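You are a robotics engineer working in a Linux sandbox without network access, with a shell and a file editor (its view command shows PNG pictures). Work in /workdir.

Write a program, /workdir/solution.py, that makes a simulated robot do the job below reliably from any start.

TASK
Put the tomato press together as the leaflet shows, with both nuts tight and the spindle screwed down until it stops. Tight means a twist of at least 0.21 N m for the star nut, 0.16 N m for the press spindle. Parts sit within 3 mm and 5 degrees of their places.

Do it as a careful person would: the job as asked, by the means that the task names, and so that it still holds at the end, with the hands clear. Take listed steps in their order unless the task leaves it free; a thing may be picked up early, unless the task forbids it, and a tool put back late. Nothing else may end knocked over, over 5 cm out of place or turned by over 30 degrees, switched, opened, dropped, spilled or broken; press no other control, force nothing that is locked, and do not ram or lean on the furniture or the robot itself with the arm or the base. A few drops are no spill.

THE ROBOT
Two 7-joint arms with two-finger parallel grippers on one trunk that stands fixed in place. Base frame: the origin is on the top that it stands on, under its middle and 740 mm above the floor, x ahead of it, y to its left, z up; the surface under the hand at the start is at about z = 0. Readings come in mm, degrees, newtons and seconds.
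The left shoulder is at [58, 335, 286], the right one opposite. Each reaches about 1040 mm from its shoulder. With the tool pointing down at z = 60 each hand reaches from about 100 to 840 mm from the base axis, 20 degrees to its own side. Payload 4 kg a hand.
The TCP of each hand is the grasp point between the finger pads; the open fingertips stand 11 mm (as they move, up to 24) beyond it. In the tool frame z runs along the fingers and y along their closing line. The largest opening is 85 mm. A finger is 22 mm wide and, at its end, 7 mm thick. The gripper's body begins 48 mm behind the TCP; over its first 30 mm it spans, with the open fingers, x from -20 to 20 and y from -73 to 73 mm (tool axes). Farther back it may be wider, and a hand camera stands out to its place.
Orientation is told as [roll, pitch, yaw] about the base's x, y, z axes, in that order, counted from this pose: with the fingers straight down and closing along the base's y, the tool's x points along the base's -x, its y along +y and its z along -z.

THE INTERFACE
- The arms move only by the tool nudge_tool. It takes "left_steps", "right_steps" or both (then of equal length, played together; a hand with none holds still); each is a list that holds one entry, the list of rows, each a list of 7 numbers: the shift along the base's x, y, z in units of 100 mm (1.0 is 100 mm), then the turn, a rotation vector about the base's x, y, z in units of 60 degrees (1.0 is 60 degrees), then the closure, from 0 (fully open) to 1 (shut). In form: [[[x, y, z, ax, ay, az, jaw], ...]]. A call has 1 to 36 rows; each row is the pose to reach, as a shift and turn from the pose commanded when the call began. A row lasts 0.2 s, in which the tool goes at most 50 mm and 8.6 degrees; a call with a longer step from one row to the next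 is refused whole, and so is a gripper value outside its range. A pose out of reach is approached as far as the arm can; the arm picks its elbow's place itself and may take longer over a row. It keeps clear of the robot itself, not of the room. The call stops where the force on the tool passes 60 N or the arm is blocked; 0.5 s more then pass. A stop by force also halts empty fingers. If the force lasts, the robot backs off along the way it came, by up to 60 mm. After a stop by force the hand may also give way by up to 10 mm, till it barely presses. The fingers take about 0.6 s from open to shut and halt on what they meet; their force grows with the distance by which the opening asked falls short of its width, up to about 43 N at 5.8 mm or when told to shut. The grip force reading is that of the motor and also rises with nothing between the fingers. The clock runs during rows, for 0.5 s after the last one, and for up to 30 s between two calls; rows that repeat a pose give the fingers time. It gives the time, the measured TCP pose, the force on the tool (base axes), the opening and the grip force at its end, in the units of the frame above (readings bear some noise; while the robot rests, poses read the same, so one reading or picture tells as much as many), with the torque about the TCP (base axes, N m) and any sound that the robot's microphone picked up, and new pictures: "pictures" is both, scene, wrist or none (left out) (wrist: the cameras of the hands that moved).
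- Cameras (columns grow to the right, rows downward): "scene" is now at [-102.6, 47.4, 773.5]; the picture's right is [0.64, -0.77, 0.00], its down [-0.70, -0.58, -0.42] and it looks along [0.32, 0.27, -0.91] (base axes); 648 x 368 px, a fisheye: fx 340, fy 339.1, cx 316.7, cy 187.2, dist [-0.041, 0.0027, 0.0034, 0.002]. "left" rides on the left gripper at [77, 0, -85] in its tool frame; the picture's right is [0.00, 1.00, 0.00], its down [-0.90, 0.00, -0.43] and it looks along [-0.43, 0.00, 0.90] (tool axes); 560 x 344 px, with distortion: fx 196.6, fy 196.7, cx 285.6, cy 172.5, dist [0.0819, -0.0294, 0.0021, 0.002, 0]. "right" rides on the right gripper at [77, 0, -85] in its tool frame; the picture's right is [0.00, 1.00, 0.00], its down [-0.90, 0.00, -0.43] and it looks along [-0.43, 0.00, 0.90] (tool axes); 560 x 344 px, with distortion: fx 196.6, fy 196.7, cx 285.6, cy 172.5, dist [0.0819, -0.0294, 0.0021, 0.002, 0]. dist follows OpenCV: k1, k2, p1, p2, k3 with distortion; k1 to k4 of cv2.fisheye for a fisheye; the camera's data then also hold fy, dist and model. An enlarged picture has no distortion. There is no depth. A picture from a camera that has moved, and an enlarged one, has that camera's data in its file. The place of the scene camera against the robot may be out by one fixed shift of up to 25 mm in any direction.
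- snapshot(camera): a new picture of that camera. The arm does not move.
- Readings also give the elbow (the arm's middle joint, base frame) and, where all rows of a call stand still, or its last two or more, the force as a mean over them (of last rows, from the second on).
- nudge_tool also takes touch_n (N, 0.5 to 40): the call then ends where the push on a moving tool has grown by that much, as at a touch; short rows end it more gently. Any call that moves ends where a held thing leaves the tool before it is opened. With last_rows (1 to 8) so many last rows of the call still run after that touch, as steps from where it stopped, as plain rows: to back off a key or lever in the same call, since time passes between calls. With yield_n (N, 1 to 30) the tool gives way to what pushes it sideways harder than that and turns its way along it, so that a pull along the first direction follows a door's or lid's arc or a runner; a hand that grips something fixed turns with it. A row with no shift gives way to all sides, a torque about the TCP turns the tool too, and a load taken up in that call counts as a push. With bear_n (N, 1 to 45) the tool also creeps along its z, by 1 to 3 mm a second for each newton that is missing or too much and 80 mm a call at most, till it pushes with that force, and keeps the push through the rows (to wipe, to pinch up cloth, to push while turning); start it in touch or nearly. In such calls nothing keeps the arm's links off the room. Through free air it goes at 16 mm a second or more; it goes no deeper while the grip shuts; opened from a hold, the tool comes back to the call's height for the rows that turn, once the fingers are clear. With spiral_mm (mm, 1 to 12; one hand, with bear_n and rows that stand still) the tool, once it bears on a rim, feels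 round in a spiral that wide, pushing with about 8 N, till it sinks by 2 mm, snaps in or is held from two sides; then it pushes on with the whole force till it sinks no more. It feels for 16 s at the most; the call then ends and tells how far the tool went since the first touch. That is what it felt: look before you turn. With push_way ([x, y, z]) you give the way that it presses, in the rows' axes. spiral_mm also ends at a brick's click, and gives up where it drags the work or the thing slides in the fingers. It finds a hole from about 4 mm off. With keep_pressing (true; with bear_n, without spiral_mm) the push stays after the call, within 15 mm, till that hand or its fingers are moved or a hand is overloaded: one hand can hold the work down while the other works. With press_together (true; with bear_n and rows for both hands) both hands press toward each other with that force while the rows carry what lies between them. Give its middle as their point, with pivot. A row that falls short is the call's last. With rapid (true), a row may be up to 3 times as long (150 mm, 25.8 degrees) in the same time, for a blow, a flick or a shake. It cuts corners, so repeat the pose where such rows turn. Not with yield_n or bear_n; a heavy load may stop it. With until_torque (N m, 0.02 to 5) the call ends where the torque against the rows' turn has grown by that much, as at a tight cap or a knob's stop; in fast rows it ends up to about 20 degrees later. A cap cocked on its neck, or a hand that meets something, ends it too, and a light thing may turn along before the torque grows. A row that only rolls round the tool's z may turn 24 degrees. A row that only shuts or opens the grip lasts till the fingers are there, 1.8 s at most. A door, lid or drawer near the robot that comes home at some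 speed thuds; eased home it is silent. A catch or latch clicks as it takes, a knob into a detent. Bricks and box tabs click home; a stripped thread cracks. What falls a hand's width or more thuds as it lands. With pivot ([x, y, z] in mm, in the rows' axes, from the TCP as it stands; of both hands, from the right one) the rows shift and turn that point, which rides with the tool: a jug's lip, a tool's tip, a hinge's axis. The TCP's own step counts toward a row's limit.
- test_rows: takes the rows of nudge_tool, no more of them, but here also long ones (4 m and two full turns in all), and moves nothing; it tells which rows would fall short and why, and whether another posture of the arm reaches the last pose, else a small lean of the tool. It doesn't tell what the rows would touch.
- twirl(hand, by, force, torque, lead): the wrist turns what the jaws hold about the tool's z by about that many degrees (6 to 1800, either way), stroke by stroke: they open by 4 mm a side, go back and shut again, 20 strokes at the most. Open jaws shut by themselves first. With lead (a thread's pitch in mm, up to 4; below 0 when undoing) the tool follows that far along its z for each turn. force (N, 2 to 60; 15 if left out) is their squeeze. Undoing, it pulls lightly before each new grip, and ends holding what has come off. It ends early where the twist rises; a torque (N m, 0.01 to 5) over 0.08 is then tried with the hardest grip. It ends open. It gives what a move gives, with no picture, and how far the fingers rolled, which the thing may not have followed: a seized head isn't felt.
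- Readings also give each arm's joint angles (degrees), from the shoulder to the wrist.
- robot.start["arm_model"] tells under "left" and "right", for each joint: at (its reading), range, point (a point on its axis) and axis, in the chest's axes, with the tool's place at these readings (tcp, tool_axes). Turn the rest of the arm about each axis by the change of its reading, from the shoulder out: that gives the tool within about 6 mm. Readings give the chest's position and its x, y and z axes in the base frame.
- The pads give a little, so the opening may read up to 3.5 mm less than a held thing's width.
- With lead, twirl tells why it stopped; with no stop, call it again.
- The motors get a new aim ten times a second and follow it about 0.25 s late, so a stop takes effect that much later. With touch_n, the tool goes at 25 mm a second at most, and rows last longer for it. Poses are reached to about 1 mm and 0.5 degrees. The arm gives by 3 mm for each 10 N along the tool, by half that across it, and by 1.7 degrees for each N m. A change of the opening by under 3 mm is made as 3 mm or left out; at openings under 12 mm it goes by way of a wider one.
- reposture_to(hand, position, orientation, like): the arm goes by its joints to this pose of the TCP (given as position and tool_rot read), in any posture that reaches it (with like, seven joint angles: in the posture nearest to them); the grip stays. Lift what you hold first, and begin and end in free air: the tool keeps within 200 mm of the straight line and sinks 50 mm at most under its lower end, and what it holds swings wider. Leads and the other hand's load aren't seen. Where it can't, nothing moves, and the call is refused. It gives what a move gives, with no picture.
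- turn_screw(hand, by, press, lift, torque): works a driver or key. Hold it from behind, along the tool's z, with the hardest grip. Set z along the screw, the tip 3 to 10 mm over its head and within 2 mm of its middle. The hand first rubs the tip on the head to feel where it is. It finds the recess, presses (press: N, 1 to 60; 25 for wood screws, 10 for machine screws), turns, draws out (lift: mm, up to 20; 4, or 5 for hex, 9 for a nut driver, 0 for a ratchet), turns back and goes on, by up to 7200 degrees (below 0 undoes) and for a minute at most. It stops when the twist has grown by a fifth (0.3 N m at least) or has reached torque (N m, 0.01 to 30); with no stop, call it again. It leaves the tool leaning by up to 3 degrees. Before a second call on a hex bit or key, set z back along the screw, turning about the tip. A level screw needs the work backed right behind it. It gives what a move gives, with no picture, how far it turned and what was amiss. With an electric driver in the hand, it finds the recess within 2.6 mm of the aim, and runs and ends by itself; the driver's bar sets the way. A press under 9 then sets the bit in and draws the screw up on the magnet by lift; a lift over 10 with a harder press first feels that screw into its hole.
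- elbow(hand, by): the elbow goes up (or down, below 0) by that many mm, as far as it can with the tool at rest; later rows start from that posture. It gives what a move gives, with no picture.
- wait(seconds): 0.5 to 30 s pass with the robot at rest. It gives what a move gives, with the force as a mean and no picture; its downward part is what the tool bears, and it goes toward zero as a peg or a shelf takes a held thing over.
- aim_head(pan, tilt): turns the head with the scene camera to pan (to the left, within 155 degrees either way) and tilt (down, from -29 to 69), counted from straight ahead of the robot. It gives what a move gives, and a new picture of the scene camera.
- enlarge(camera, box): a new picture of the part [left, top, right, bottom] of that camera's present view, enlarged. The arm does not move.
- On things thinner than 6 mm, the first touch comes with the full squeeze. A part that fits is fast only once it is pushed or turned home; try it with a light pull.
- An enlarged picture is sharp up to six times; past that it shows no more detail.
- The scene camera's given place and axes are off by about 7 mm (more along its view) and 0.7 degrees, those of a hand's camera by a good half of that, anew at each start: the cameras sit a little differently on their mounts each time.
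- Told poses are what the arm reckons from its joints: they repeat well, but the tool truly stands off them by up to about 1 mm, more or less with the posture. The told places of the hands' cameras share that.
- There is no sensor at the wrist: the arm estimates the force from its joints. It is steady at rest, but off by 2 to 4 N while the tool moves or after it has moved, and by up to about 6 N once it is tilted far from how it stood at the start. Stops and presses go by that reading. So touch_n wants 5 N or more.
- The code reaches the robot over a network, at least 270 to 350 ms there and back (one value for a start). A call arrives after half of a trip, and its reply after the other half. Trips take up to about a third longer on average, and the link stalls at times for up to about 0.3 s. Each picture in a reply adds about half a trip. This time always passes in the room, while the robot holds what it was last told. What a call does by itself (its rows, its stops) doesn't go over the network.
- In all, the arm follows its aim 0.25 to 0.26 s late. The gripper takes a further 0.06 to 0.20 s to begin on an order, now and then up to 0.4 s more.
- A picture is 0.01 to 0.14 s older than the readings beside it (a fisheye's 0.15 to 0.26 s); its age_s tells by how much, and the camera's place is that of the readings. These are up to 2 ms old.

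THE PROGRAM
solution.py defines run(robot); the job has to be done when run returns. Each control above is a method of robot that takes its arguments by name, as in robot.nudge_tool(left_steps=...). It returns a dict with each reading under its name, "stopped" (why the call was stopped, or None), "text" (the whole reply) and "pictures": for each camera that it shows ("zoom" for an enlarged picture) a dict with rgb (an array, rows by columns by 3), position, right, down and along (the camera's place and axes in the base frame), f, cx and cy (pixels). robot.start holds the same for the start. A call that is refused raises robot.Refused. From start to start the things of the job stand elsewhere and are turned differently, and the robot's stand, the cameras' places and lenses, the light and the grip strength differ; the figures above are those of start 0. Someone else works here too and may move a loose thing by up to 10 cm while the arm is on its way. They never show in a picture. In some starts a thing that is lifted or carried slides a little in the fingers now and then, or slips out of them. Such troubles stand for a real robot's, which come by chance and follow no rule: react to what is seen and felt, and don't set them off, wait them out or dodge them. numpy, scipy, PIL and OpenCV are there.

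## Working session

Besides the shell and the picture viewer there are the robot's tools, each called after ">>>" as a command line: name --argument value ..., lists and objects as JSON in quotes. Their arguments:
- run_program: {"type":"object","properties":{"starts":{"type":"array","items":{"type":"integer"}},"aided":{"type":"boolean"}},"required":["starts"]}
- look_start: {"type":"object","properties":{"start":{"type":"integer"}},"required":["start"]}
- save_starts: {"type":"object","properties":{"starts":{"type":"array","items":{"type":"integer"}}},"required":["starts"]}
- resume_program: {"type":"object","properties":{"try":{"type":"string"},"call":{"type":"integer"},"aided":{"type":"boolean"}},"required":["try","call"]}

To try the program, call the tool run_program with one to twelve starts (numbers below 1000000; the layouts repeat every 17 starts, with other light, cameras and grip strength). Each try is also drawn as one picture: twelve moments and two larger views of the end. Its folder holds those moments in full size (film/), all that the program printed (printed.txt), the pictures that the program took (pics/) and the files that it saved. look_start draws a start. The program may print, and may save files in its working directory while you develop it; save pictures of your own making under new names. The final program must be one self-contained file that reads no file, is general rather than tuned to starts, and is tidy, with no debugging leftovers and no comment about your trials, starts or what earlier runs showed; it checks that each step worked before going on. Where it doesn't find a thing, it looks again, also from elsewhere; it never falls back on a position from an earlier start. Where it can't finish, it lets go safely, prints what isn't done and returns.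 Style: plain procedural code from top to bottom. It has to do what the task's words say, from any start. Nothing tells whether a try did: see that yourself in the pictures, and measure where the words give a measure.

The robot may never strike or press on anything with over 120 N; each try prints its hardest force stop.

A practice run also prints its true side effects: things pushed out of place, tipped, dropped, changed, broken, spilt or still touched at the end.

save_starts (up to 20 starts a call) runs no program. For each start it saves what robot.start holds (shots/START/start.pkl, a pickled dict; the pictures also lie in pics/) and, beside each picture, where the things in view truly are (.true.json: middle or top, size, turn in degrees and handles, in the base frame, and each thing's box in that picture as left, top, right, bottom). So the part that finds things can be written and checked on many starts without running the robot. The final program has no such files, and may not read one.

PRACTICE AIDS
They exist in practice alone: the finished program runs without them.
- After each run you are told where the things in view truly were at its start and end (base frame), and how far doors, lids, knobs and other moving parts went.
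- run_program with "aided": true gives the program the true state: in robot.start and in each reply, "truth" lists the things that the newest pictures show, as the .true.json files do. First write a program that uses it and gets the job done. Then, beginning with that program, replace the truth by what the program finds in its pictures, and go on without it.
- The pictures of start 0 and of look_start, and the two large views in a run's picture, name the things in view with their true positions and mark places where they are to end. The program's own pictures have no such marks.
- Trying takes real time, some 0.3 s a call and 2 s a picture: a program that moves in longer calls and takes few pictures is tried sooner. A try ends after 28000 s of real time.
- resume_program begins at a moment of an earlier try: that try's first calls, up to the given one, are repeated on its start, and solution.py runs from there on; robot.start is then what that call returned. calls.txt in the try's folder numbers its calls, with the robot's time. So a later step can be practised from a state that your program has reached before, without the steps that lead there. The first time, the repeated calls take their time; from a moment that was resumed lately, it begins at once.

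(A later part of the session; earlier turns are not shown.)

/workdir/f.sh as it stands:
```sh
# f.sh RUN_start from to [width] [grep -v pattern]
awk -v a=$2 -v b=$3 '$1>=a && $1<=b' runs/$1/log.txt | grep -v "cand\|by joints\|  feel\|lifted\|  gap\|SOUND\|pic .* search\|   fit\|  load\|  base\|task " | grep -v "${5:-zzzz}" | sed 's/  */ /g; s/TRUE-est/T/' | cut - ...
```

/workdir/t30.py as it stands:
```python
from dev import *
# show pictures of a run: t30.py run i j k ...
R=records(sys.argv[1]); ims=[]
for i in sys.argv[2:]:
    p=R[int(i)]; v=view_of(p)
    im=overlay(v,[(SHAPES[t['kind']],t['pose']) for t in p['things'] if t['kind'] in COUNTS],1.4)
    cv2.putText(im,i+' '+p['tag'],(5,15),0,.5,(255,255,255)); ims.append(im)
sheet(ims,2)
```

>>> run_program --starts '[118,119,120,121,122,123,124,125,126,127,128,129]'

```text
start 118: the program ran to its end; ended at 1847 s after 755 calls; force stops 0; side effects: none; picture: runs/024_start118/film.png
truly, at the start (base frame, mm): press base middle [393.0, 300.0, 56.0], turned -135.0 degrees; basket stave middle [566.0, 438.0, 50.0], turned 113.0 degrees; basket stave middle [653.0, 726.0, 5.0], turned 29.0 degrees; basket stave middle [536.0, 672.0, 5.0], turned -41.0 degrees; basket stave middle [473.0, 579.0, 50.0], turned 59.0 degrees; basket stave middle [518.0, 205.0, 5.0], turned -104.0 degrees; basket stave middle [651.0, 347.0, 10.0], turned -155.0 degrees; basket stave middle [701.0, 404.0, 5.0], turned -103.0 degrees; basket stave middle [317.0, 499.0, 5.0], turned -92.0 degrees; basket stave middle [607.0, 310.0, 5.0], turned -15.0 degrees; basket stave middle [421.0, 515.0, 5.0], turned 36.0 degrees; pressing plate middle [172.0, -151.0, 34.0], turned -175.0 degrees; thrust block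 middle [28.0, 242.0, 23.0], turned -5.0 degrees; basket hoop middle [188.0, 158.0, 8.0], turned -137.0 degrees; press yoke middle [654.0, 435.0, 32.0], turned -135.0 degrees; star nut middle [345.0, -71.0, 11.0], turned 107.0 degrees
truly, at the end (base frame, mm): press base middle [393.0, 300.0, 56.0], turned -135.0 degrees; basket stave middle [409.0, 232.0, 68.0], turned -171.0 degrees; basket stave middle [346.0, 265.0, 68.0], turned -63.0 degrees; basket stave middle [390.0, 353.0, 68.0], turned 9.0 degrees; basket stave middle [372.0, 238.0, 68.0], turned -28.0 degrees; basket stave middle [454.0, 321.0, 68.0], turned -63.0 degrees; basket stave middle [357.0, 336.0, 68.0], turned -135.0 degrees; basket stave middle [340.0, 303.0, 68.0], turned -99.0 degrees; basket stave middle [443.0, 249.0, 68.0], turned -135.0 degrees; basket stave middle [427.0, 347.0, 68.0], turned -27.0 degrees; basket stave middle [460.0, 283.0, 68.0], turned 81.0 degrees; pressing plate middle [400.0, 293.0, 52.0], turned -100.0 degrees; thrust block middle [400.0, 293.0, 98.0], turned 67.0 degrees; basket hoop middle [400.0, 294.0, 112.0], turned -137.0 degrees; press yoke middle [401.0, 293.0, 120.0], turned -135.0 degrees; star nut middle [495.0, 388.0, 111.0], turned 131.0 degrees

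start 119: the program ran to its end; ended at 1910 s after 739 calls; force stops 0; side effects: docker wheel5 was pushed out of place; picture: runs/024_start119/film.png
truly, at the start (base frame, mm): press base middle [209.0, 643.0, 56.0], turned -95.0 degrees; basket stave middle [393.0, 845.0, 5.0], turned 146.0 degrees; basket stave middle [291.0, 1078.0, 5.0], turned 65.0 degrees; basket stave middle [384.0, 699.0, 50.0], turned 117.0 degrees; basket stave middle [35.0, 890.0, 5.0], turned -133.0 degrees; basket stave middle [10.0, 999.0, 5.0], turned 133.0 degrees; basket stave middle [352.0, 1081.0, 11.0], turned 0.0 degrees; basket stave middle [390.0, 1029.0, 5.0], turned 7.0 degrees; basket stave middle [315.0, 952.0, 10.0], turned -141.0 degrees; basket stave middle [434.0, 787.0, 5.0], turned 21.0 degrees; basket stave middle [357.0, 960.0, 5.0], turned -132.0 degrees; pressing plate middle [67.0, 215.0, 34.0], turned 88.0 degrees; thrust block middle [234.0, 164.0, 23.0], turned 86.0 degrees; basket hoop middle [230.0, 361.0, 8.0], turned -96.0 degrees; press yoke middle [197.0, 1166.0, 32.0], turned 6.0 degrees; star nut middle [368.0, 607.0, 11.0], turned 131.0 degrees
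truly, at the end (base frame, mm): press base middle [209.0, 643.0, 56.0], turned -95.0 degrees; basket stave middle [272.0, 673.0, 68.0], turned 121.0 degrees; basket stave middle [196.0, 586.0, 68.0], turned -23.0 degrees; basket stave middle [233.0, 582.0, 68.0], turned -167.0 degrees; basket stave middle [265.0, 601.0, 68.0], turned -131.0 degrees; basket stave middle [243.0, 698.0, 68.0], turned -23.0 degrees; basket stave middle [167.0, 610.0, 68.0], turned 121.0 degrees; basket stave middle [158.0, 647.0, 68.0], turned 85.0 degrees; basket stave middle [173.0, 682.0, 68.0], turned -131.0 degrees; basket stave middle [280.0, 636.0, 68.0], turned 85.0 degrees; basket stave middle [206.0, 701.0, 68.0], turned -167.0 degrees; pressing plate middle [219.0, 641.0, 52.0], turned -119.0 degrees; thrust block middle [219.0, 641.0, 98.0], turned -140.0 degrees; basket hoop middle [220.0, 642.0, 112.0], turned -111.0 degrees; press yoke middle [219.0, 642.0, 120.0], turned 85.0 degrees; star nut middle [231.0, 776.0, 111.0], turned -126.0 degrees

start 120: the program ran to its end; ended at 2034 s after 725 calls; force stops 0; side effects: none; picture: runs/024_start120/film.png
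truly, at the start (base frame, mm): press base middle [393.0, 300.0, 56.0], turned -135.0 degrees; basket stave middle [479.0, 619.0, 5.0], turned 123.0 degrees; basket stave middle [702.0, 701.0, 5.0], turned -124.0 degrees; basket stave middle [573.0, 428.0, 50.0], turned -70.0 degrees; basket stave middle [766.0, 370.0, 5.0], turned -11.0 degrees; basket stave middle [675.0, 524.0, 50.0], turned -98.0 degrees; basket stave middle [706.0, 415.0, 5.0], turned -94.0 degrees; basket stave middle [746.0, 450.0, 5.0], turned 89.0 degrees; basket stave middle [522.0, 233.0, 5.0], turned 127.0 degrees; basket stave middle [346.0, 504.0, 5.0], turned 23.0 degrees; basket stave middle [716.0, 390.0, 14.0], turned 168.0 degrees; pressing plate middle [-77.0, 125.0, 34.0], turned -62.0 degrees; thrust block middle [192.0, -138.0, 23.0], turned 167.0 degrees; basket hoop middle [187.0, 147.0, 8.0], turned -137.0 degrees; press yoke middle [654.0, 435.0, 32.0], turned -135.0 degrees; star nut middle [100.0, -8.0, 11.0], turned 48.0 degrees
truly, at the end (base frame, mm): press base middle [393.0, 300.0, 56.0], turned -135.0 degrees; basket stave middle [455.0, 320.0, 68.0], turned 117.0 degrees; basket stave middle [346.0, 265.0, 68.0], turned 117.0 degrees; basket stave middle [373.0, 238.0, 68.0], turned -28.0 degrees; basket stave middle [391.0, 353.0, 68.0], turned 9.0 degrees; basket stave middle [409.0, 232.0, 68.0], turned -171.0 degrees; basket stave middle [340.0, 302.0, 68.0], turned -99.0 degrees; basket stave middle [357.0, 336.0, 68.0], turned 45.0 degrees; basket stave middle [460.0, 283.0, 68.0], turned 81.0 degrees; basket stave middle [443.0, 249.0, 68.0], turned 45.0 degrees; basket stave middle [428.0, 347.0, 68.0], turned 153.0 degrees; pressing plate middle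 [400.0, 293.0, 52.0], turned 58.0 degrees; thrust block middle [400.0, 293.0, 98.0], turned -118.0 degrees; basket hoop middle [401.0, 293.0, 112.0], turned -138.0 degrees; press yoke middle [400.0, 292.0, 120.0], turned -135.0 degrees; star nut middle [305.0, 197.0, 111.0], turned 142.0 degrees

start 121: the program ran to its end; ended at 1763 s after 677 calls; force stops 0; side effects: none; picture: runs/024_start121/film.png
truly, at the start (base frame, mm): press base middle [322.0, 300.0, 56.0], turned -135.0 degrees; basket stave middle [614.0, 721.0, 5.0], turned -178.0 degrees; basket stave middle [304.0, 619.0, 5.0], turned -92.0 degrees; basket stave middle [370.0, 559.0, 5.0], turned -69.0 degrees; basket stave middle [340.0, 707.0, 50.0], turned -98.0 degrees; basket stave middle [720.0, 313.0, 5.0], turned -140.0 degrees; basket stave middle [685.0, 605.0, 5.0], turned -168.0 degrees; basket stave middle [501.0, 447.0, 21.0], turned -123.0 degrees; basket stave middle [598.0, 362.0, 5.0], turned 56.0 degrees; basket stave middle [437.0, 770.0, 5.0], turned 86.0 degrees; basket stave middle [774.0, 434.0, 5.0], turned 126.0 degrees; pressing plate middle [-133.0, 194.0, 34.0], turned 53.0 degrees; thrust block middle [48.0, -111.0, 23.0], turned -86.0 degrees; basket hoop middle [100.0, 167.0, 8.0], turned -144.0 degrees; press yoke middle [583.0, 435.0, 32.0], turned -135.0 degrees; star nut middle [480.0, 193.0, 11.0], turned -38.0 degrees
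truly, at the end (base frame, mm): press base middle [322.0, 300.0, 56.0], turned -135.0 degrees; basket stave middle [286.0, 336.0, 68.0], turned -135.0 degrees; basket stave middle [373.0, 249.0, 68.0], turned -135.0 degrees; basket stave middle [390.0, 284.0, 68.0], turned -99.0 degrees; basket stave middle [302.0, 238.0, 68.0], turned 153.0 degrees; basket stave middle [269.0, 303.0, 68.0], turned 81.0 degrees; basket stave middle [339.0, 232.0, 68.0], turned -171.0 degrees; basket stave middle [384.0, 320.0, 68.0], turned -63.0 degrees; basket stave middle [357.0, 347.0, 68.0], turned -27.0 degrees; basket stave middle [275.0, 265.0, 68.0], turned 117.0 degrees; pressing plate middle [329.0, 293.0, 52.0], turned 178.0 degrees; thrust block middle [329.0, 292.0, 98.0], turned -71.0 degrees; basket hoop middle [330.0, 292.0, 112.0], turned -50.0 degrees; press yoke middle [329.0, 293.0, 120.0], turned -135.0 degrees; star nut middle [425.0, 388.0, 111.0], turned -54.0 degrees; star nut middle [234.0, 197.0, 111.0], turned -112.0 degrees

start 122: the program ran to its end; ended at 2131 s after 808 calls; force stops 0; side effects: none; picture: runs/024_start122/film.png
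truly, at the start (base frame, mm): press base middle [393.0, 229.0, 56.0], turned -135.0 degrees; basket stave middle [709.0, 642.0, 5.0], turned 32.0 degrees; basket stave middle [580.0, 199.0, 5.0], turned -57.0 degrees; basket stave middle [513.0, 387.0, 31.0], turned 149.0 degrees; basket stave middle [417.0, 697.0, 5.0], turned -44.0 degrees; basket stave middle [566.0, 610.0, 5.0], turned 111.0 degrees; basket stave middle [726.0, 264.0, 5.0], turned -152.0 degrees; basket stave middle [352.0, 494.0, 5.0], turned 165.0 degrees; basket stave middle [414.0, 568.0, 50.0], turned 70.0 degrees; basket stave middle [604.0, 400.0, 5.0], turned -66.0 degrees; basket stave middle [800.0, 574.0, 5.0], turned 150.0 degrees; pressing plate middle [65.0, -150.0, 34.0], turned -37.0 degrees; thrust block middle [390.0, 30.0, 23.0], turned 33.0 degrees; basket hoop middle [186.0, 73.0, 8.0], turned -134.0 degrees; press yoke middle [654.0, 364.0, 32.0], turned -135.0 degrees; star nut middle [477.0, 104.0, 11.0], turned -161.0 degrees
truly, at the end (base frame, mm): press base middle [393.0, 229.0, 56.0], turned -135.0 degrees; basket stave middle [346.0, 195.0, 68.0], turned -63.0 degrees; basket stave middle [460.0, 213.0, 68.0], turned -99.0 degrees; basket stave middle [340.0, 232.0, 68.0], turned 81.0 degrees; basket stave middle [443.0, 179.0, 68.0], turned -135.0 degrees; basket stave middle [454.0, 250.0, 68.0], turned 117.0 degrees; basket stave middle [428.0, 276.0, 68.0], turned 153.0 degrees; basket stave middle [410.0, 162.0, 68.0], turned -171.0 degrees; basket stave middle [372.0, 168.0, 68.0], turned -27.0 degrees; basket stave middle [357.0, 265.0, 68.0], turned 45.0 degrees; basket stave middle [391.0, 282.0, 68.0], turned -171.0 degrees; pressing plate middle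 [400.0, 223.0, 52.0], turned -8.0 degrees; thrust block middle [401.0, 223.0, 98.0], turned 115.0 degrees; basket hoop middle [400.0, 222.0, 112.0], turned -120.0 degrees; press yoke middle [399.0, 222.0, 120.0], turned -135.0 degrees; star nut middle [496.0, 317.0, 111.0], turned -94.0 degrees

start 123: the program ran to its end; ended at 1958 s after 764 calls; force stops 0; side effects: none; picture: runs/024_start123/film.png
truly, at the start (base frame, mm): press base middle [252.0, 229.0, 56.0], turned -135.0 degrees; basket stave middle [225.0, 513.0, 50.0], turned 77.0 degrees; basket stave middle [342.0, 566.0, 5.0], turned 161.0 degrees; basket stave middle [234.0, 395.0, 5.0], turned -112.0 degrees; basket stave middle [419.0, 399.0, 30.0], turned -141.0 degrees; basket stave middle [318.0, 481.0, 5.0], turned 123.0 degrees; basket stave middle [50.0, 437.0, 5.0], turned 84.0 degrees; basket stave middle [604.0, 236.0, 5.0], turned -166.0 degrees; basket stave middle [532.0, 645.0, 5.0], turned 108.0 degrees; basket stave middle [571.0, 487.0, 5.0], turned 128.0 degrees; basket stave middle [430.0, 328.0, 5.0], turned 137.0 degrees; pressing plate middle [-125.0, -80.0, 34.0], turned 106.0 degrees; thrust block middle [49.0, -231.0, 23.0], turned -66.0 degrees; basket hoop middle [-96.0, 142.0, 8.0], turned -48.0 degrees; press yoke middle [544.0, 331.0, 32.0], turned -148.0 degrees; star nut middle [421.0, 136.0, 11.0], turned -122.0 degrees
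truly, at the end (base frame, mm): press base middle [252.0, 229.0, 56.0], turned -135.0 degrees; basket stave middle [231.0, 167.0, 68.0], turned -27.0 degrees; basket stave middle [319.0, 213.0, 68.0], turned 81.0 degrees; basket stave middle [249.0, 282.0, 68.0], turned -171.0 degrees; basket stave middle [302.0, 178.0, 68.0], turned -135.0 degrees; basket stave middle [286.0, 276.0, 68.0], turned 153.0 degrees; basket stave middle [268.0, 162.0, 68.0], turned 9.0 degrees; basket stave middle [198.0, 232.0, 68.0], turned 81.0 degrees; basket stave middle [204.0, 195.0, 68.0], turned -63.0 degrees; basket stave middle [216.0, 265.0, 68.0], turned -135.0 degrees; basket stave middle [313.0, 250.0, 68.0], turned 117.0 degrees; pressing plate middle [258.0, 222.0, 52.0], turned 0.0 degrees; thrust block middle [259.0, 222.0, 98.0], turned -35.0 degrees; basket hoop middle [258.0, 222.0, 112.0], turned 90.0 degrees; press yoke middle [259.0, 222.0, 120.0], turned -135.0 degrees; star nut middle [354.0, 317.0, 111.0], turned 30.0 degrees

start 124: the program ran to its end; ended at 1827 s after 731 calls; force stops 0; side effects: none; picture: runs/024_start124/film.png
truly, at the start (base frame, mm): press base middle [266.0, 540.0, 56.0], turned -90.0 degrees; basket stave middle [300.0, 782.0, 5.0], turned -152.0 degrees; basket stave middle [81.0, 638.0, 5.0], turned 91.0 degrees; basket stave middle [431.0, 761.0, 5.0], turned 90.0 degrees; basket stave middle [84.0, 496.0, 5.0], turned -124.0 degrees; basket stave middle [40.0, 806.0, 5.0], turned 5.0 degrees; basket stave middle [76.0, 978.0, 5.0], turned -150.0 degrees; basket stave middle [517.0, 853.0, 5.0], turned 43.0 degrees; basket stave middle [421.0, 609.0, 5.0], turned 152.0 degrees; basket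 stave middle [423.0, 504.0, 5.0], turned 6.0 degrees; pressing plate middle [169.0, 80.0, 34.0], turned -170.0 degrees; thrust block middle [519.0, 206.0, 23.0], turned -10.0 degrees; basket hoop middle [240.0, 280.0, 8.0], turned -90.0 degrees; press yoke middle [355.0, 820.0, 32.0], turned -90.0 degrees; star nut middle [360.0, 76.0, 11.0], turned 136.0 degrees; star nut middle [422.0, 395.0, 11.0], turned 102.0 degrees
truly, at the end (base frame, mm): press base middle [266.0, 540.0, 56.0], turned -90.0 degrees; basket stave middle [257.0, 482.0, 68.0], turned 162.0 degrees; basket stave middle [227.0, 504.0, 68.0], turned 126.0 degrees; basket stave middle [325.0, 504.0, 68.0], turned 55.0 degrees; basket stave middle [257.0, 598.0, 68.0], turned 18.0 degrees; basket stave middle [295.0, 482.0, 68.0], turned -162.0 degrees; basket stave middle [295.0, 598.0, 68.0], turned 162.0 degrees; basket stave middle [227.0, 576.0, 68.0], turned -126.0 degrees; basket stave middle [215.0, 540.0, 68.0], turned 90.0 degrees; basket stave middle [326.0, 576.0, 68.0], turned 126.0 degrees; basket stave middle [337.0, 540.0, 68.0], turned 90.0 degrees; pressing plate middle [277.0, 540.0, 52.0], turned -62.0 degrees; thrust block middle [276.0, 540.0, 98.0], turned 50.0 degrees; basket hoop middle [277.0, 541.0, 112.0], turned -90.0 degrees; press yoke middle [276.0, 540.0, 120.0], turned -90.0 degrees; star nut middle [276.0, 675.0, 111.0], turned 5.0 degrees

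start 125: the program ran to its end; ended at 2062 s after 753 calls; force stops 0; side effects: none; picture: runs/024_start125/film.png
truly, at the start (base frame, mm): press base middle [274.0, 492.0, 56.0], turned 178.0 degrees; basket stave middle [-4.0, 862.0, 5.0], turned -70.0 degrees; basket stave middle [120.0, 782.0, 5.0], turned -149.0 degrees; basket stave middle [36.0, 658.0, 5.0], turned 48.0 degrees; basket stave middle [129.0, 945.0, 5.0], turned 1.0 degrees; basket stave middle [103.0, 884.0, 10.0], turned 20.0 degrees; basket stave middle [491.0, 832.0, 5.0], turned 162.0 degrees; basket stave middle [266.0, 942.0, 5.0], turned 76.0 degrees; basket stave middle [242.0, 642.0, 5.0], turned 79.0 degrees; basket stave middle [427.0, 675.0, 5.0], turned 173.0 degrees; basket stave middle [32.0, 511.0, 5.0], turned 149.0 degrees; pressing plate middle [149.0, 13.0, 34.0], turned 141.0 degrees; thrust block middle [40.0, 201.0, 23.0], turned 168.0 degrees; basket hoop middle [286.0, 283.0, 8.0], turned -98.0 degrees; press yoke middle [355.0, 770.0, 32.0], turned -90.0 degrees; star nut middle [130.0, 271.0, 11.0], turned 109.0 degrees
truly, at the end (base frame, mm): press base middle [310.0, 497.0, 56.0], turned 175.0 degrees; basket stave middle [349.0, 533.0, 68.0], turned 139.0 degrees; basket stave middle [341.0, 435.0, 68.0], turned -149.0 degrees; basket stave middle [269.0, 441.0, 68.0], turned -41.0 degrees; basket stave middle [278.0, 540.0, 68.0], turned 31.0 degrees; basket stave middle [369.0, 501.0, 68.0], turned 103.0 degrees; basket stave middle [253.0, 511.0, 68.0], turned 67.0 degrees; basket stave middle [315.0, 548.0, 68.0], turned -5.0 degrees; basket stave middle [304.0, 426.0, 68.0], turned -5.0 degrees; basket stave middle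 [366.0, 463.0, 68.0], turned -113.0 degrees; basket stave middle [250.0, 473.0, 68.0], turned 103.0 degrees; pressing plate middle [309.0, 487.0, 52.0], turned -119.0 degrees; thrust block middle [310.0, 487.0, 98.0], turned -48.0 degrees; basket hoop middle [309.0, 487.0, 112.0], turned -71.0 degrees; press yoke middle [310.0, 487.0, 120.0], turned -5.0 degrees; star nut middle [444.0, 475.0, 111.0], turned -143.0 degrees

start 126: the program ran to its end; ended at 2154 s after 801 calls; force stops 0; side effects: none; picture: runs/024_start126/film.png
truly, at the start (base frame, mm): press base middle [393.0, 300.0, 56.0], turned -135.0 degrees; basket stave middle [659.0, 536.0, 13.0], turned -56.0 degrees; basket stave middle [711.0, 559.0, 5.0], turned 104.0 degrees; basket stave middle [687.0, 402.0, 5.0], turned -5.0 degrees; basket stave middle [588.0, 281.0, 5.0], turned -3.0 degrees; basket stave middle [836.0, 580.0, 5.0], turned -160.0 degrees; basket stave middle [370.0, 568.0, 5.0], turned 46.0 degrees; basket stave middle [495.0, 676.0, 5.0], turned -32.0 degrees; basket stave middle [625.0, 788.0, 5.0], turned -150.0 degrees; basket stave middle [817.0, 536.0, 50.0], turned -129.0 degrees; basket stave middle [373.0, 137.0, 5.0], turned -121.0 degrees; pressing plate middle [-65.0, 144.0, 34.0], turned -135.0 degrees; thrust block middle [104.0, -187.0, 23.0], turned 16.0 degrees; basket hoop middle [117.0, 189.0, 8.0], turned -131.0 degrees; press yoke middle [654.0, 435.0, 32.0], turned -135.0 degrees; star nut middle [326.0, 63.0, 11.0], turned -116.0 degrees
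truly, at the end (base frame, mm): press base middle [393.0, 300.0, 56.0], turned -135.0 degrees; basket stave middle [340.0, 302.0, 68.0], turned 81.0 degrees; basket stave middle [357.0, 336.0, 68.0], turned -135.0 degrees; basket stave middle [428.0, 347.0, 68.0], turned -27.0 degrees; basket stave middle [460.0, 283.0, 68.0], turned 81.0 degrees; basket stave middle [346.0, 265.0, 68.0], turned 118.0 degrees; basket stave middle [373.0, 239.0, 68.0], turned -27.0 degrees; basket stave middle [454.0, 321.0, 68.0], turned -63.0 degrees; basket stave middle [390.0, 353.0, 68.0], turned -171.0 degrees; basket stave middle [443.0, 249.0, 68.0], turned -135.0 degrees; basket stave middle [409.0, 232.0, 68.0], turned 9.0 degrees; pressing plate middle [400.0, 293.0, 52.0], turned -22.0 degrees; thrust block middle [400.0, 292.0, 98.0], turned 92.0 degrees; basket hoop middle [402.0, 294.0, 112.0], turned -94.0 degrees; press yoke middle [401.0, 293.0, 120.0], turned -135.0 degrees; star nut middle [305.0, 197.0, 111.0], turned 78.0 degrees

start 127: the program ran to its end; ended at 1706 s after 644 calls; force stops 0; side effects: none; picture: runs/024_start127/film.png
truly, at the start (base frame, mm): press base middle [266.0, 490.0, 56.0], turned -90.0 degrees; basket stave middle [156.0, 1006.0, 5.0], turned 124.0 degrees; basket stave middle [310.0, 771.0, 5.0], turned 170.0 degrees; basket stave middle [87.0, 593.0, 5.0], turned 36.0 degrees; basket stave middle [457.0, 649.0, 50.0], turned 104.0 degrees; basket stave middle [405.0, 605.0, 5.0], turned 175.0 degrees; basket stave middle [132.0, 917.0, 5.0], turned 5.0 degrees; basket stave middle [129.0, 736.0, 5.0], turned 169.0 degrees; basket stave middle [317.0, 740.0, 15.0], turned 23.0 degrees; basket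 stave middle [413.0, 511.0, 50.0], turned 168.0 degrees; basket stave middle [101.0, 465.0, 5.0], turned -135.0 degrees; pressing plate middle [242.0, 10.0, 34.0], turned -155.0 degrees; thrust block middle [523.0, 144.0, 23.0], turned 40.0 degrees; basket hoop middle [214.0, 205.0, 8.0], turned -86.0 degrees; press yoke middle [410.0, 833.0, 32.0], turned 87.0 degrees; star nut middle [384.0, 274.0, 11.0], turned 177.0 degrees
truly, at the end (base frame, mm): press base middle [266.0, 490.0, 56.0], turned -90.0 degrees; basket stave middle [258.0, 432.0, 68.0], turned -18.0 degrees; basket stave middle [215.0, 490.0, 68.0], turned -90.0 degrees; basket stave middle [326.0, 526.0, 68.0], turned 126.0 degrees; basket stave middle [325.0, 454.0, 68.0], turned 54.0 degrees; basket stave middle [227.0, 526.0, 68.0], turned -126.0 degrees; basket stave middle [227.0, 454.0, 68.0], turned -54.0 degrees; basket stave middle [257.0, 548.0, 68.0], turned -162.0 degrees; basket stave middle [295.0, 548.0, 68.0], turned -18.0 degrees; basket stave middle [295.0, 432.0, 68.0], turned -162.0 degrees; basket stave middle [337.0, 490.0, 68.0], turned -90.0 degrees; pressing plate middle [276.0, 490.0, 52.0], turned -65.0 degrees; thrust block middle [276.0, 489.0, 98.0], turned 99.0 degrees; basket hoop middle [276.0, 491.0, 112.0], turned -55.0 degrees; press yoke middle [276.0, 490.0, 120.0], turned 90.0 degrees; star nut middle [276.0, 355.0, 111.0], turned 132.0 degrees

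start 128: the program ran to its end; ended at 1740 s after 683 calls; force stops 0; side effects: none; picture: runs/024_start128/film.png
truly, at the start (base frame, mm): press base middle [266.0, 590.0, 56.0], turned -90.0 degrees; basket stave middle [46.0, 789.0, 5.0], turned -178.0 degrees; basket stave middle [286.0, 830.0, 50.0], turned -87.0 degrees; basket stave middle [198.0, 1130.0, 5.0], turned 21.0 degrees; basket stave middle [107.0, 921.0, 11.0], turned -114.0 degrees; basket stave middle [30.0, 1000.0, 5.0], turned -134.0 degrees; basket stave middle [131.0, 969.0, 5.0], turned -157.0 degrees; basket stave middle [315.0, 831.0, 5.0], turned -12.0 degrees; basket stave middle [420.0, 672.0, 5.0], turned -101.0 degrees; basket stave middle [111.0, 873.0, 5.0], turned 86.0 degrees; basket stave middle [99.0, 629.0, 5.0], turned 61.0 degrees; pressing plate middle [164.0, 151.0, 34.0], turned -47.0 degrees; thrust block middle [406.0, 390.0, 23.0], turned 50.0 degrees; basket hoop middle [198.0, 336.0, 8.0], turned -94.0 degrees; press yoke middle [476.0, 969.0, 32.0], turned -62.0 degrees; star nut middle [412.0, 508.0, 11.0], turned -51.0 degrees
truly, at the end (base frame, mm): press base middle [266.0, 590.0, 56.0], turned -90.0 degrees; basket stave middle [337.0, 590.0, 68.0], turned 90.0 degrees; basket stave middle [295.0, 532.0, 68.0], turned -162.0 degrees; basket stave middle [257.0, 532.0, 68.0], turned -18.0 degrees; basket stave middle [295.0, 648.0, 68.0], turned 162.0 degrees; basket stave middle [227.0, 554.0, 68.0], turned 126.0 degrees; basket stave middle [215.0, 589.0, 68.0], turned -90.0 degrees; basket stave middle [226.0, 625.0, 68.0], turned 54.0 degrees; basket stave middle [325.0, 626.0, 68.0], turned 126.0 degrees; basket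 stave middle [257.0, 647.0, 68.0], turned 18.0 degrees; basket stave middle [325.0, 554.0, 68.0], turned -125.0 degrees; pressing plate middle [275.0, 589.0, 52.0], turned 57.0 degrees; thrust block middle [276.0, 589.0, 98.0], turned 95.0 degrees; basket hoop middle [275.0, 589.0, 112.0], turned -169.0 degrees; press yoke middle [276.0, 591.0, 120.0], turned 90.0 degrees; star nut middle [276.0, 725.0, 111.0], turned 36.0 degrees

start 129: the program ran to its end; ended at 1450 s after 558 calls; force stops 0; side effects: none; picture: runs/024_start129/film.png
truly, at the start (base frame, mm): press base middle [193.0, 593.0, 56.0], turned -78.0 degrees; basket stave middle [-1.0, 845.0, 5.0], turned 7.0 degrees; basket stave middle [287.0, 793.0, 50.0], turned 122.0 degrees; basket stave middle [61.0, 711.0, 5.0], turned 37.0 degrees; basket stave middle [63.0, 925.0, 50.0], turned -25.0 degrees; basket stave middle [279.0, 1082.0, 5.0], turned 48.0 degrees; basket stave middle [64.0, 763.0, 50.0], turned 166.0 degrees; basket stave middle [95.0, 1054.0, 5.0], turned 123.0 degrees; basket stave middle [95.0, 989.0, 5.0], turned 150.0 degrees; basket stave middle [208.0, 1068.0, 50.0], turned -84.0 degrees; basket stave middle [113.0, 797.0, 50.0], turned -170.0 degrees; pressing plate middle [149.0, 155.0, 34.0], turned 47.0 degrees; thrust block middle [387.0, 99.0, 23.0], turned 117.0 degrees; basket hoop middle [240.0, 330.0, 8.0], turned -90.0 degrees; press yoke middle [402.0, 768.0, 32.0], turned 84.0 degrees; star nut middle [455.0, 270.0, 11.0], turned 159.0 degrees
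truly, at the end (base frame, mm): press base middle [193.0, 593.0, 56.0], turned -78.0 degrees; basket stave middle [148.0, 620.0, 68.0], turned 65.0 degrees; basket stave middle [263.0, 607.0, 68.0], turned 102.0 degrees; basket stave middle [173.0, 648.0, 68.0], turned 30.0 degrees; basket stave middle [245.0, 640.0, 68.0], turned -42.0 degrees; basket stave middle [196.0, 534.0, 68.0], turned -6.0 degrees; basket stave middle [233.0, 541.0, 68.0], turned 30.0 degrees; basket stave middle [162.0, 549.0, 68.0], turned 138.0 degrees; basket stave middle [210.0, 655.0, 68.0], turned -6.0 degrees; basket stave middle [259.0, 570.0, 68.0], turned -115.0 degrees; pressing plate middle [203.0, 594.0, 52.0], turned 178.0 degrees; thrust block middle [204.0, 594.0, 98.0], turned -142.0 degrees; basket hoop middle [205.0, 594.0, 112.0], turned -80.0 degrees; press yoke middle [203.0, 595.0, 120.0], turned 102.0 degrees; star nut middle [176.0, 727.0, 111.0], turned -154.0 degrees; star nut middle [231.0, 463.0, 111.0], turned 88.0 degrees
```

```bash
cd /workdir; python3 rep.py 024; cat runs/024_*/printed.txt | head; cat rep.py
```

```text
118 L16 begin55 pl45 bl77 st36 st44 st56 st72 st153(PXLPPgP) st68(PgP) st209(PXLPPPX*LPPP) st83(PPgP) st86(PPP) st99 ho27 yo28 nu272 nu221 sp212(PP)
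119 L0 begin47 pl156(PXgggLPP) bl29 st52 st61 st72 st93(PPP) st90 st86 st84 st58 st74(PRP) st211(DDgg?????PX*LPP) ho50(PgP) yo57 nu232 nu233 sp220(PP)
120 L1 begin60 pl69 bl31 st46(gP) st38 st89 st153(PPP) st101(PPP) st186(PPgPP) st102(PPP) st145(PPP) st146(PPP) st82(gPP) ho33 yo29 nu280(PPP) nu228 sp211(PP)
121 L2 begin56 pl96(PXLP) bl79 st35 st89(gPP) st88 st62 st101(PPP) st79 st58 st79 st111(P*gPP) st71 ho56 yo30 nu226 nu224 sp218(PP)
122 L3 begin60 pl103 bl51(PXLP) st33 st82 st98(PPP) st79 st288(PPgPX*LPPPPPP) st170(PPggPggP) st65 st130(PPPP) st139(DPP) st80(DPP) ho32 yo29 nu255 nu224 sp208(PP)
123 L4 begin56 pl118 bl113 st39 st78 st89(PPP) st117(PPP) st68 st92 st72 st114(PPP) st80 st98(PPP) ho81 yo29 nu240 nu238 sp231(PP)
124 L5 begin50 pl77(PXLgP) bl31 st87 st101(P*gPP) st89 st72 st65 st108(PgPP) st59 st110(PgPP) st67 st122(PPPP) ho30 yo29 nu231 nu239 sp255(PXLPP)
125 L6 begin60 pl72 bl140(PPP) st95 st82 st97 st96 st90 st148(PPP) st85 st88 st98(PPP) st129(PPP) ho31(gP) yo31 nu237 nu258 sp220(PP)
126 L7 begin56 pl102(PXLXP) bl29 st232(PgPPgPP) st81(PgP) st80 st88 st206(PPPXL*PP) st78 st76 st197(PgPgPPP) st84(PX*LP) st98(DPP) ho83(PPXLP) yo32(PXs) nu227 nu225 sp175(P)
127 L8 begin48 pl42 bl43(g?????P) st38 st51(gP) st82 st72 st80 st114(PPP) st75 st113(gPP) st104(PPP) st87 ho28 yo30 nu257 nu228 sp210(PP)
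128 L9 begin47 pl46 bl27 st39 st88 st62 st88(PPP) st90 st81 st117(PPP) st120(PPP) st85 st96 ho50 yo32 nu229 nu233 sp205(PP)
129 L10 begin58 pl49 bl30 st33 st29 st28 st28 st35 st57 st96(PPP) st65 st66 st81 ho70(PgP) yo30 nu221 nu230 sp239(PP)
"""rep.py RUNPREFIX: one line per start with step times and events"""
import sys,glob,re
for d in sorted(glob.glob('/workdir/runs/%s_start*'%sys.argv[1]),key=lambda d:int(d.split('start')[1])):
    out=[]; t0=0; ev=[]; name='begin'
    for l in open(d+'/log.txt'):
        w=l.split(); 
        if len(w)<2: continue
        t=float(w[0])
        if w[1]=='STEP': out.append('%s%.0f%s'%(name,t-t0,'('+''.join(ev)+')' if ''.join(ev) not in ('','P','PP') else '')); t0=t; ev=[]; name=w[2][:2]
        for k,c in dict(pick='P',drag='D',lost='L',spiral='s',REFUSED='R',FAIL='!FAIL',no='n',Traceback='!EXC',gone='g',SOUND='*').items():
            if w[1]==k: ev.append(c)
        if w[1]=='STOPPED' and w[2]!='twirl': ev.append('X')
        if w[1]=='pic' and w[3]=='search': ev.append('?')
    out.append('%s%.0f(%s)'%(name,t-t0,''.join(ev)))
    s=int(d.split('start')[1]); print(s,'L%d'%(s%17),' '.join(out))
```

View /workdir/runs/024_start119/film.png

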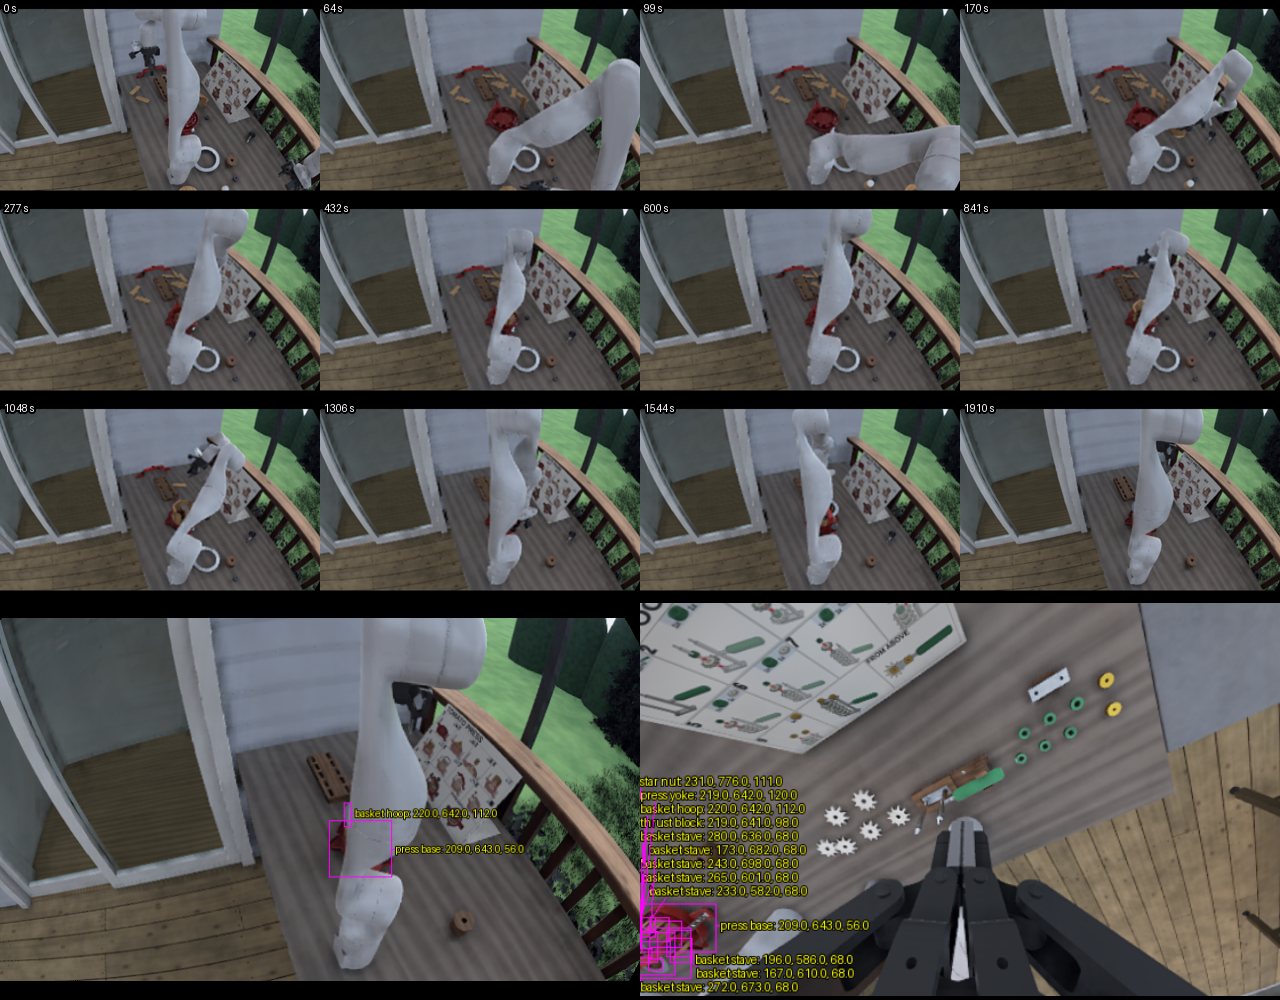

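```bash
cd /workdir; sh f.sh 024_start119 45 205 170 | head -50; python3 t81.py 024_start119:47 >/dev/null 2>&1; cat t81.py | head -20
```

```text
47 pic 8 survey
47 leaflet 0.4 [ 423.9 -326.1] -0.2
47 leaflet 0.3 [493.6 732.2] -2.6
47 new base score 0.43
47 new yoke score 0.30
47 new rack score 0.32
47 new plate score 0.35
47 new hoop score 0.43
47 new block score 0.33
47 new holder score 0.30
47 new spindle score 0.25
47 new nut score 0.33
47 new nut score 0.27
47 new stave score 0.42
47 new stave score 0.43
47 new stave score 0.40
47 new stave score 0.38
47 new stave score 0.40
47 new stave score 0.32
47 new stave score 0.47
47 new stave score 0.37
47 new stave score 0.41
47 new stave score 0.32
47 STEP plate 0 cpu 15
64 pic 9 examine
67 pic 10 examine
67 pick plate left [ 66.2 216.2 33. ] aim 1 lean 40.0 open 43 
73 STOPPED nudge_tool stopped in row 3 (left hand): the held thing left the tool; the commanded pose is now the measured one
78 pic 11 check_load
78 pic 12 lower
78 gone block [234.5 166.1 22.4] shown 1.00 own 0.55 bare 0.35
78 new block score 0.36
89 pic 13 check_load
89 pic 14 lower
89 gone nut [319.2 186.8 11. ] shown 1.00 own 0.80 bare 0.07
89 new nut score 0.40
99 pic 15 check_load
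99 pic 16 lower
99 gone block [263.3 172.9 22.4] shown 0.86 own 0.71 bare 0.08
99 new block score 0.39
114 lost plate 43.9
119 pic 17 hunt
119 fallen plate [ 61.6 216.9 33. ] 0.0 0.78 0.31 
133 pic 18 borne_out_again
144 pic 19 examine
146 pic 20 examine
146 pick plate left [ 65.7 217. 33. ] aim 1 lean 40.0 open 43 
165 pic 21 check_load
165 pic 22 lower
168 pic 23 check_load
"""t81.py RUN t: map of things and clutter"""
from t47 import *
ims=[]
for a in sys.argv[1:]:
    run,t=a.split(':'); restore(run,float(t))
    im=np.full((MAP_SIZE,MAP_SIZE,3),255,np.uint8); im[on_table(CELLS).reshape(MAP_SIZE,-1)]=200; im[S['clutter']<-11]=(0,0,255)
    im=cv2.resize(im,None,fx=2,fy=2,interpolation=0)
    for th in S['things']:
        if th['kind']=='room': continue
        for so in SHAPES[th['kind']]['solids']:
            c=(apply(th['pose'],np.vstack([so['low'],so['high']]))[:,1::-1]+700)/2.5
            cv2.polylines(im,[cv2.convexHull(np.round(c).astype(np.int32))],True,(200,0,0) if th['kind']!='stave' else (0,120,0))
    im=im[::-1,::-1][140:720,50:700].copy(); cv2.putText(im,a,(5,15),0,.5,(0,0,0)); ims.append(im)
sheet(ims,3)
```

```bash
cd /workdir; awk '$1>=64 && $1<=135' runs/024_start119/log.txt | grep -v "cand\|  fit " | sed 's/  */ /g' | cut -c1-200; python3 t30.py 024_start119 10 11 12 13 15 17
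```

```text
64 pic 9 examine
67 pic 10 examine
67 pick plate left [ 66.2 216.2 33. ] aim 1 lean 40.0 open 43 
70 feel [0.7 0.1 0.1] [-1. -1.7 -1.4]
72 gap 32.0 [-1.3 0.3 -1.4] [-0.1 -0.2 0.2]
73 STOPPED nudge_tool stopped in row 3 (left hand): the held thing left the tool; the commanded pose is now the measured one
73 lifted 11.5 [-1.4 -0.6 -0.3] [0.26, -0.18, -0.32]
78 pic 11 check_load
78 load plate [-3.2 -0. -1.1] [-0.1 2. 0.1] support 0.20 
78 pic 12 lower
78 gone block [234.5 166.1 22.4] shown 1.00 own 0.55 bare 0.35
78 new block score 0.36
89 pic 13 check_load
89 load plate [ 2.2 -0.1 3.1] [ 0.2 1.6 -0. ] support 0.29 
89 pic 14 lower
89 gone nut [319.2 186.8 11. ] shown 1.00 own 0.80 bare 0.07
89 new nut score 0.40
94 by joints 1 [48. 45. -8. 81. 32. 86. 34.] [80. 38. 21. 95. 30. 63. 60.]
99 pic 15 check_load
99 load plate [-4.4 -0. -2.5] [ 0.1 -0.1 -0.1] support 0.25 
99 pic 16 lower
99 gone block [263.3 172.9 22.4] shown 0.86 own 0.71 bare 0.08
99 new block score 0.39
111 feel stopped in row 18 [-0.4 0.9 32.8] [-0.8 -0.8 -0.1]
114 lost plate 43.9
119 pic 17 hunt
119 fallen plate [ 61.6 216.9 33. ] 0.0 0.78 0.31 
133 pic 18 borne_out_again
133 task left 2.0
133 by joints 2 [ 88. 13. 13. 114. -2. 78. 113.] [136. 22. 1. 132. 15. 64. 10.]
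```

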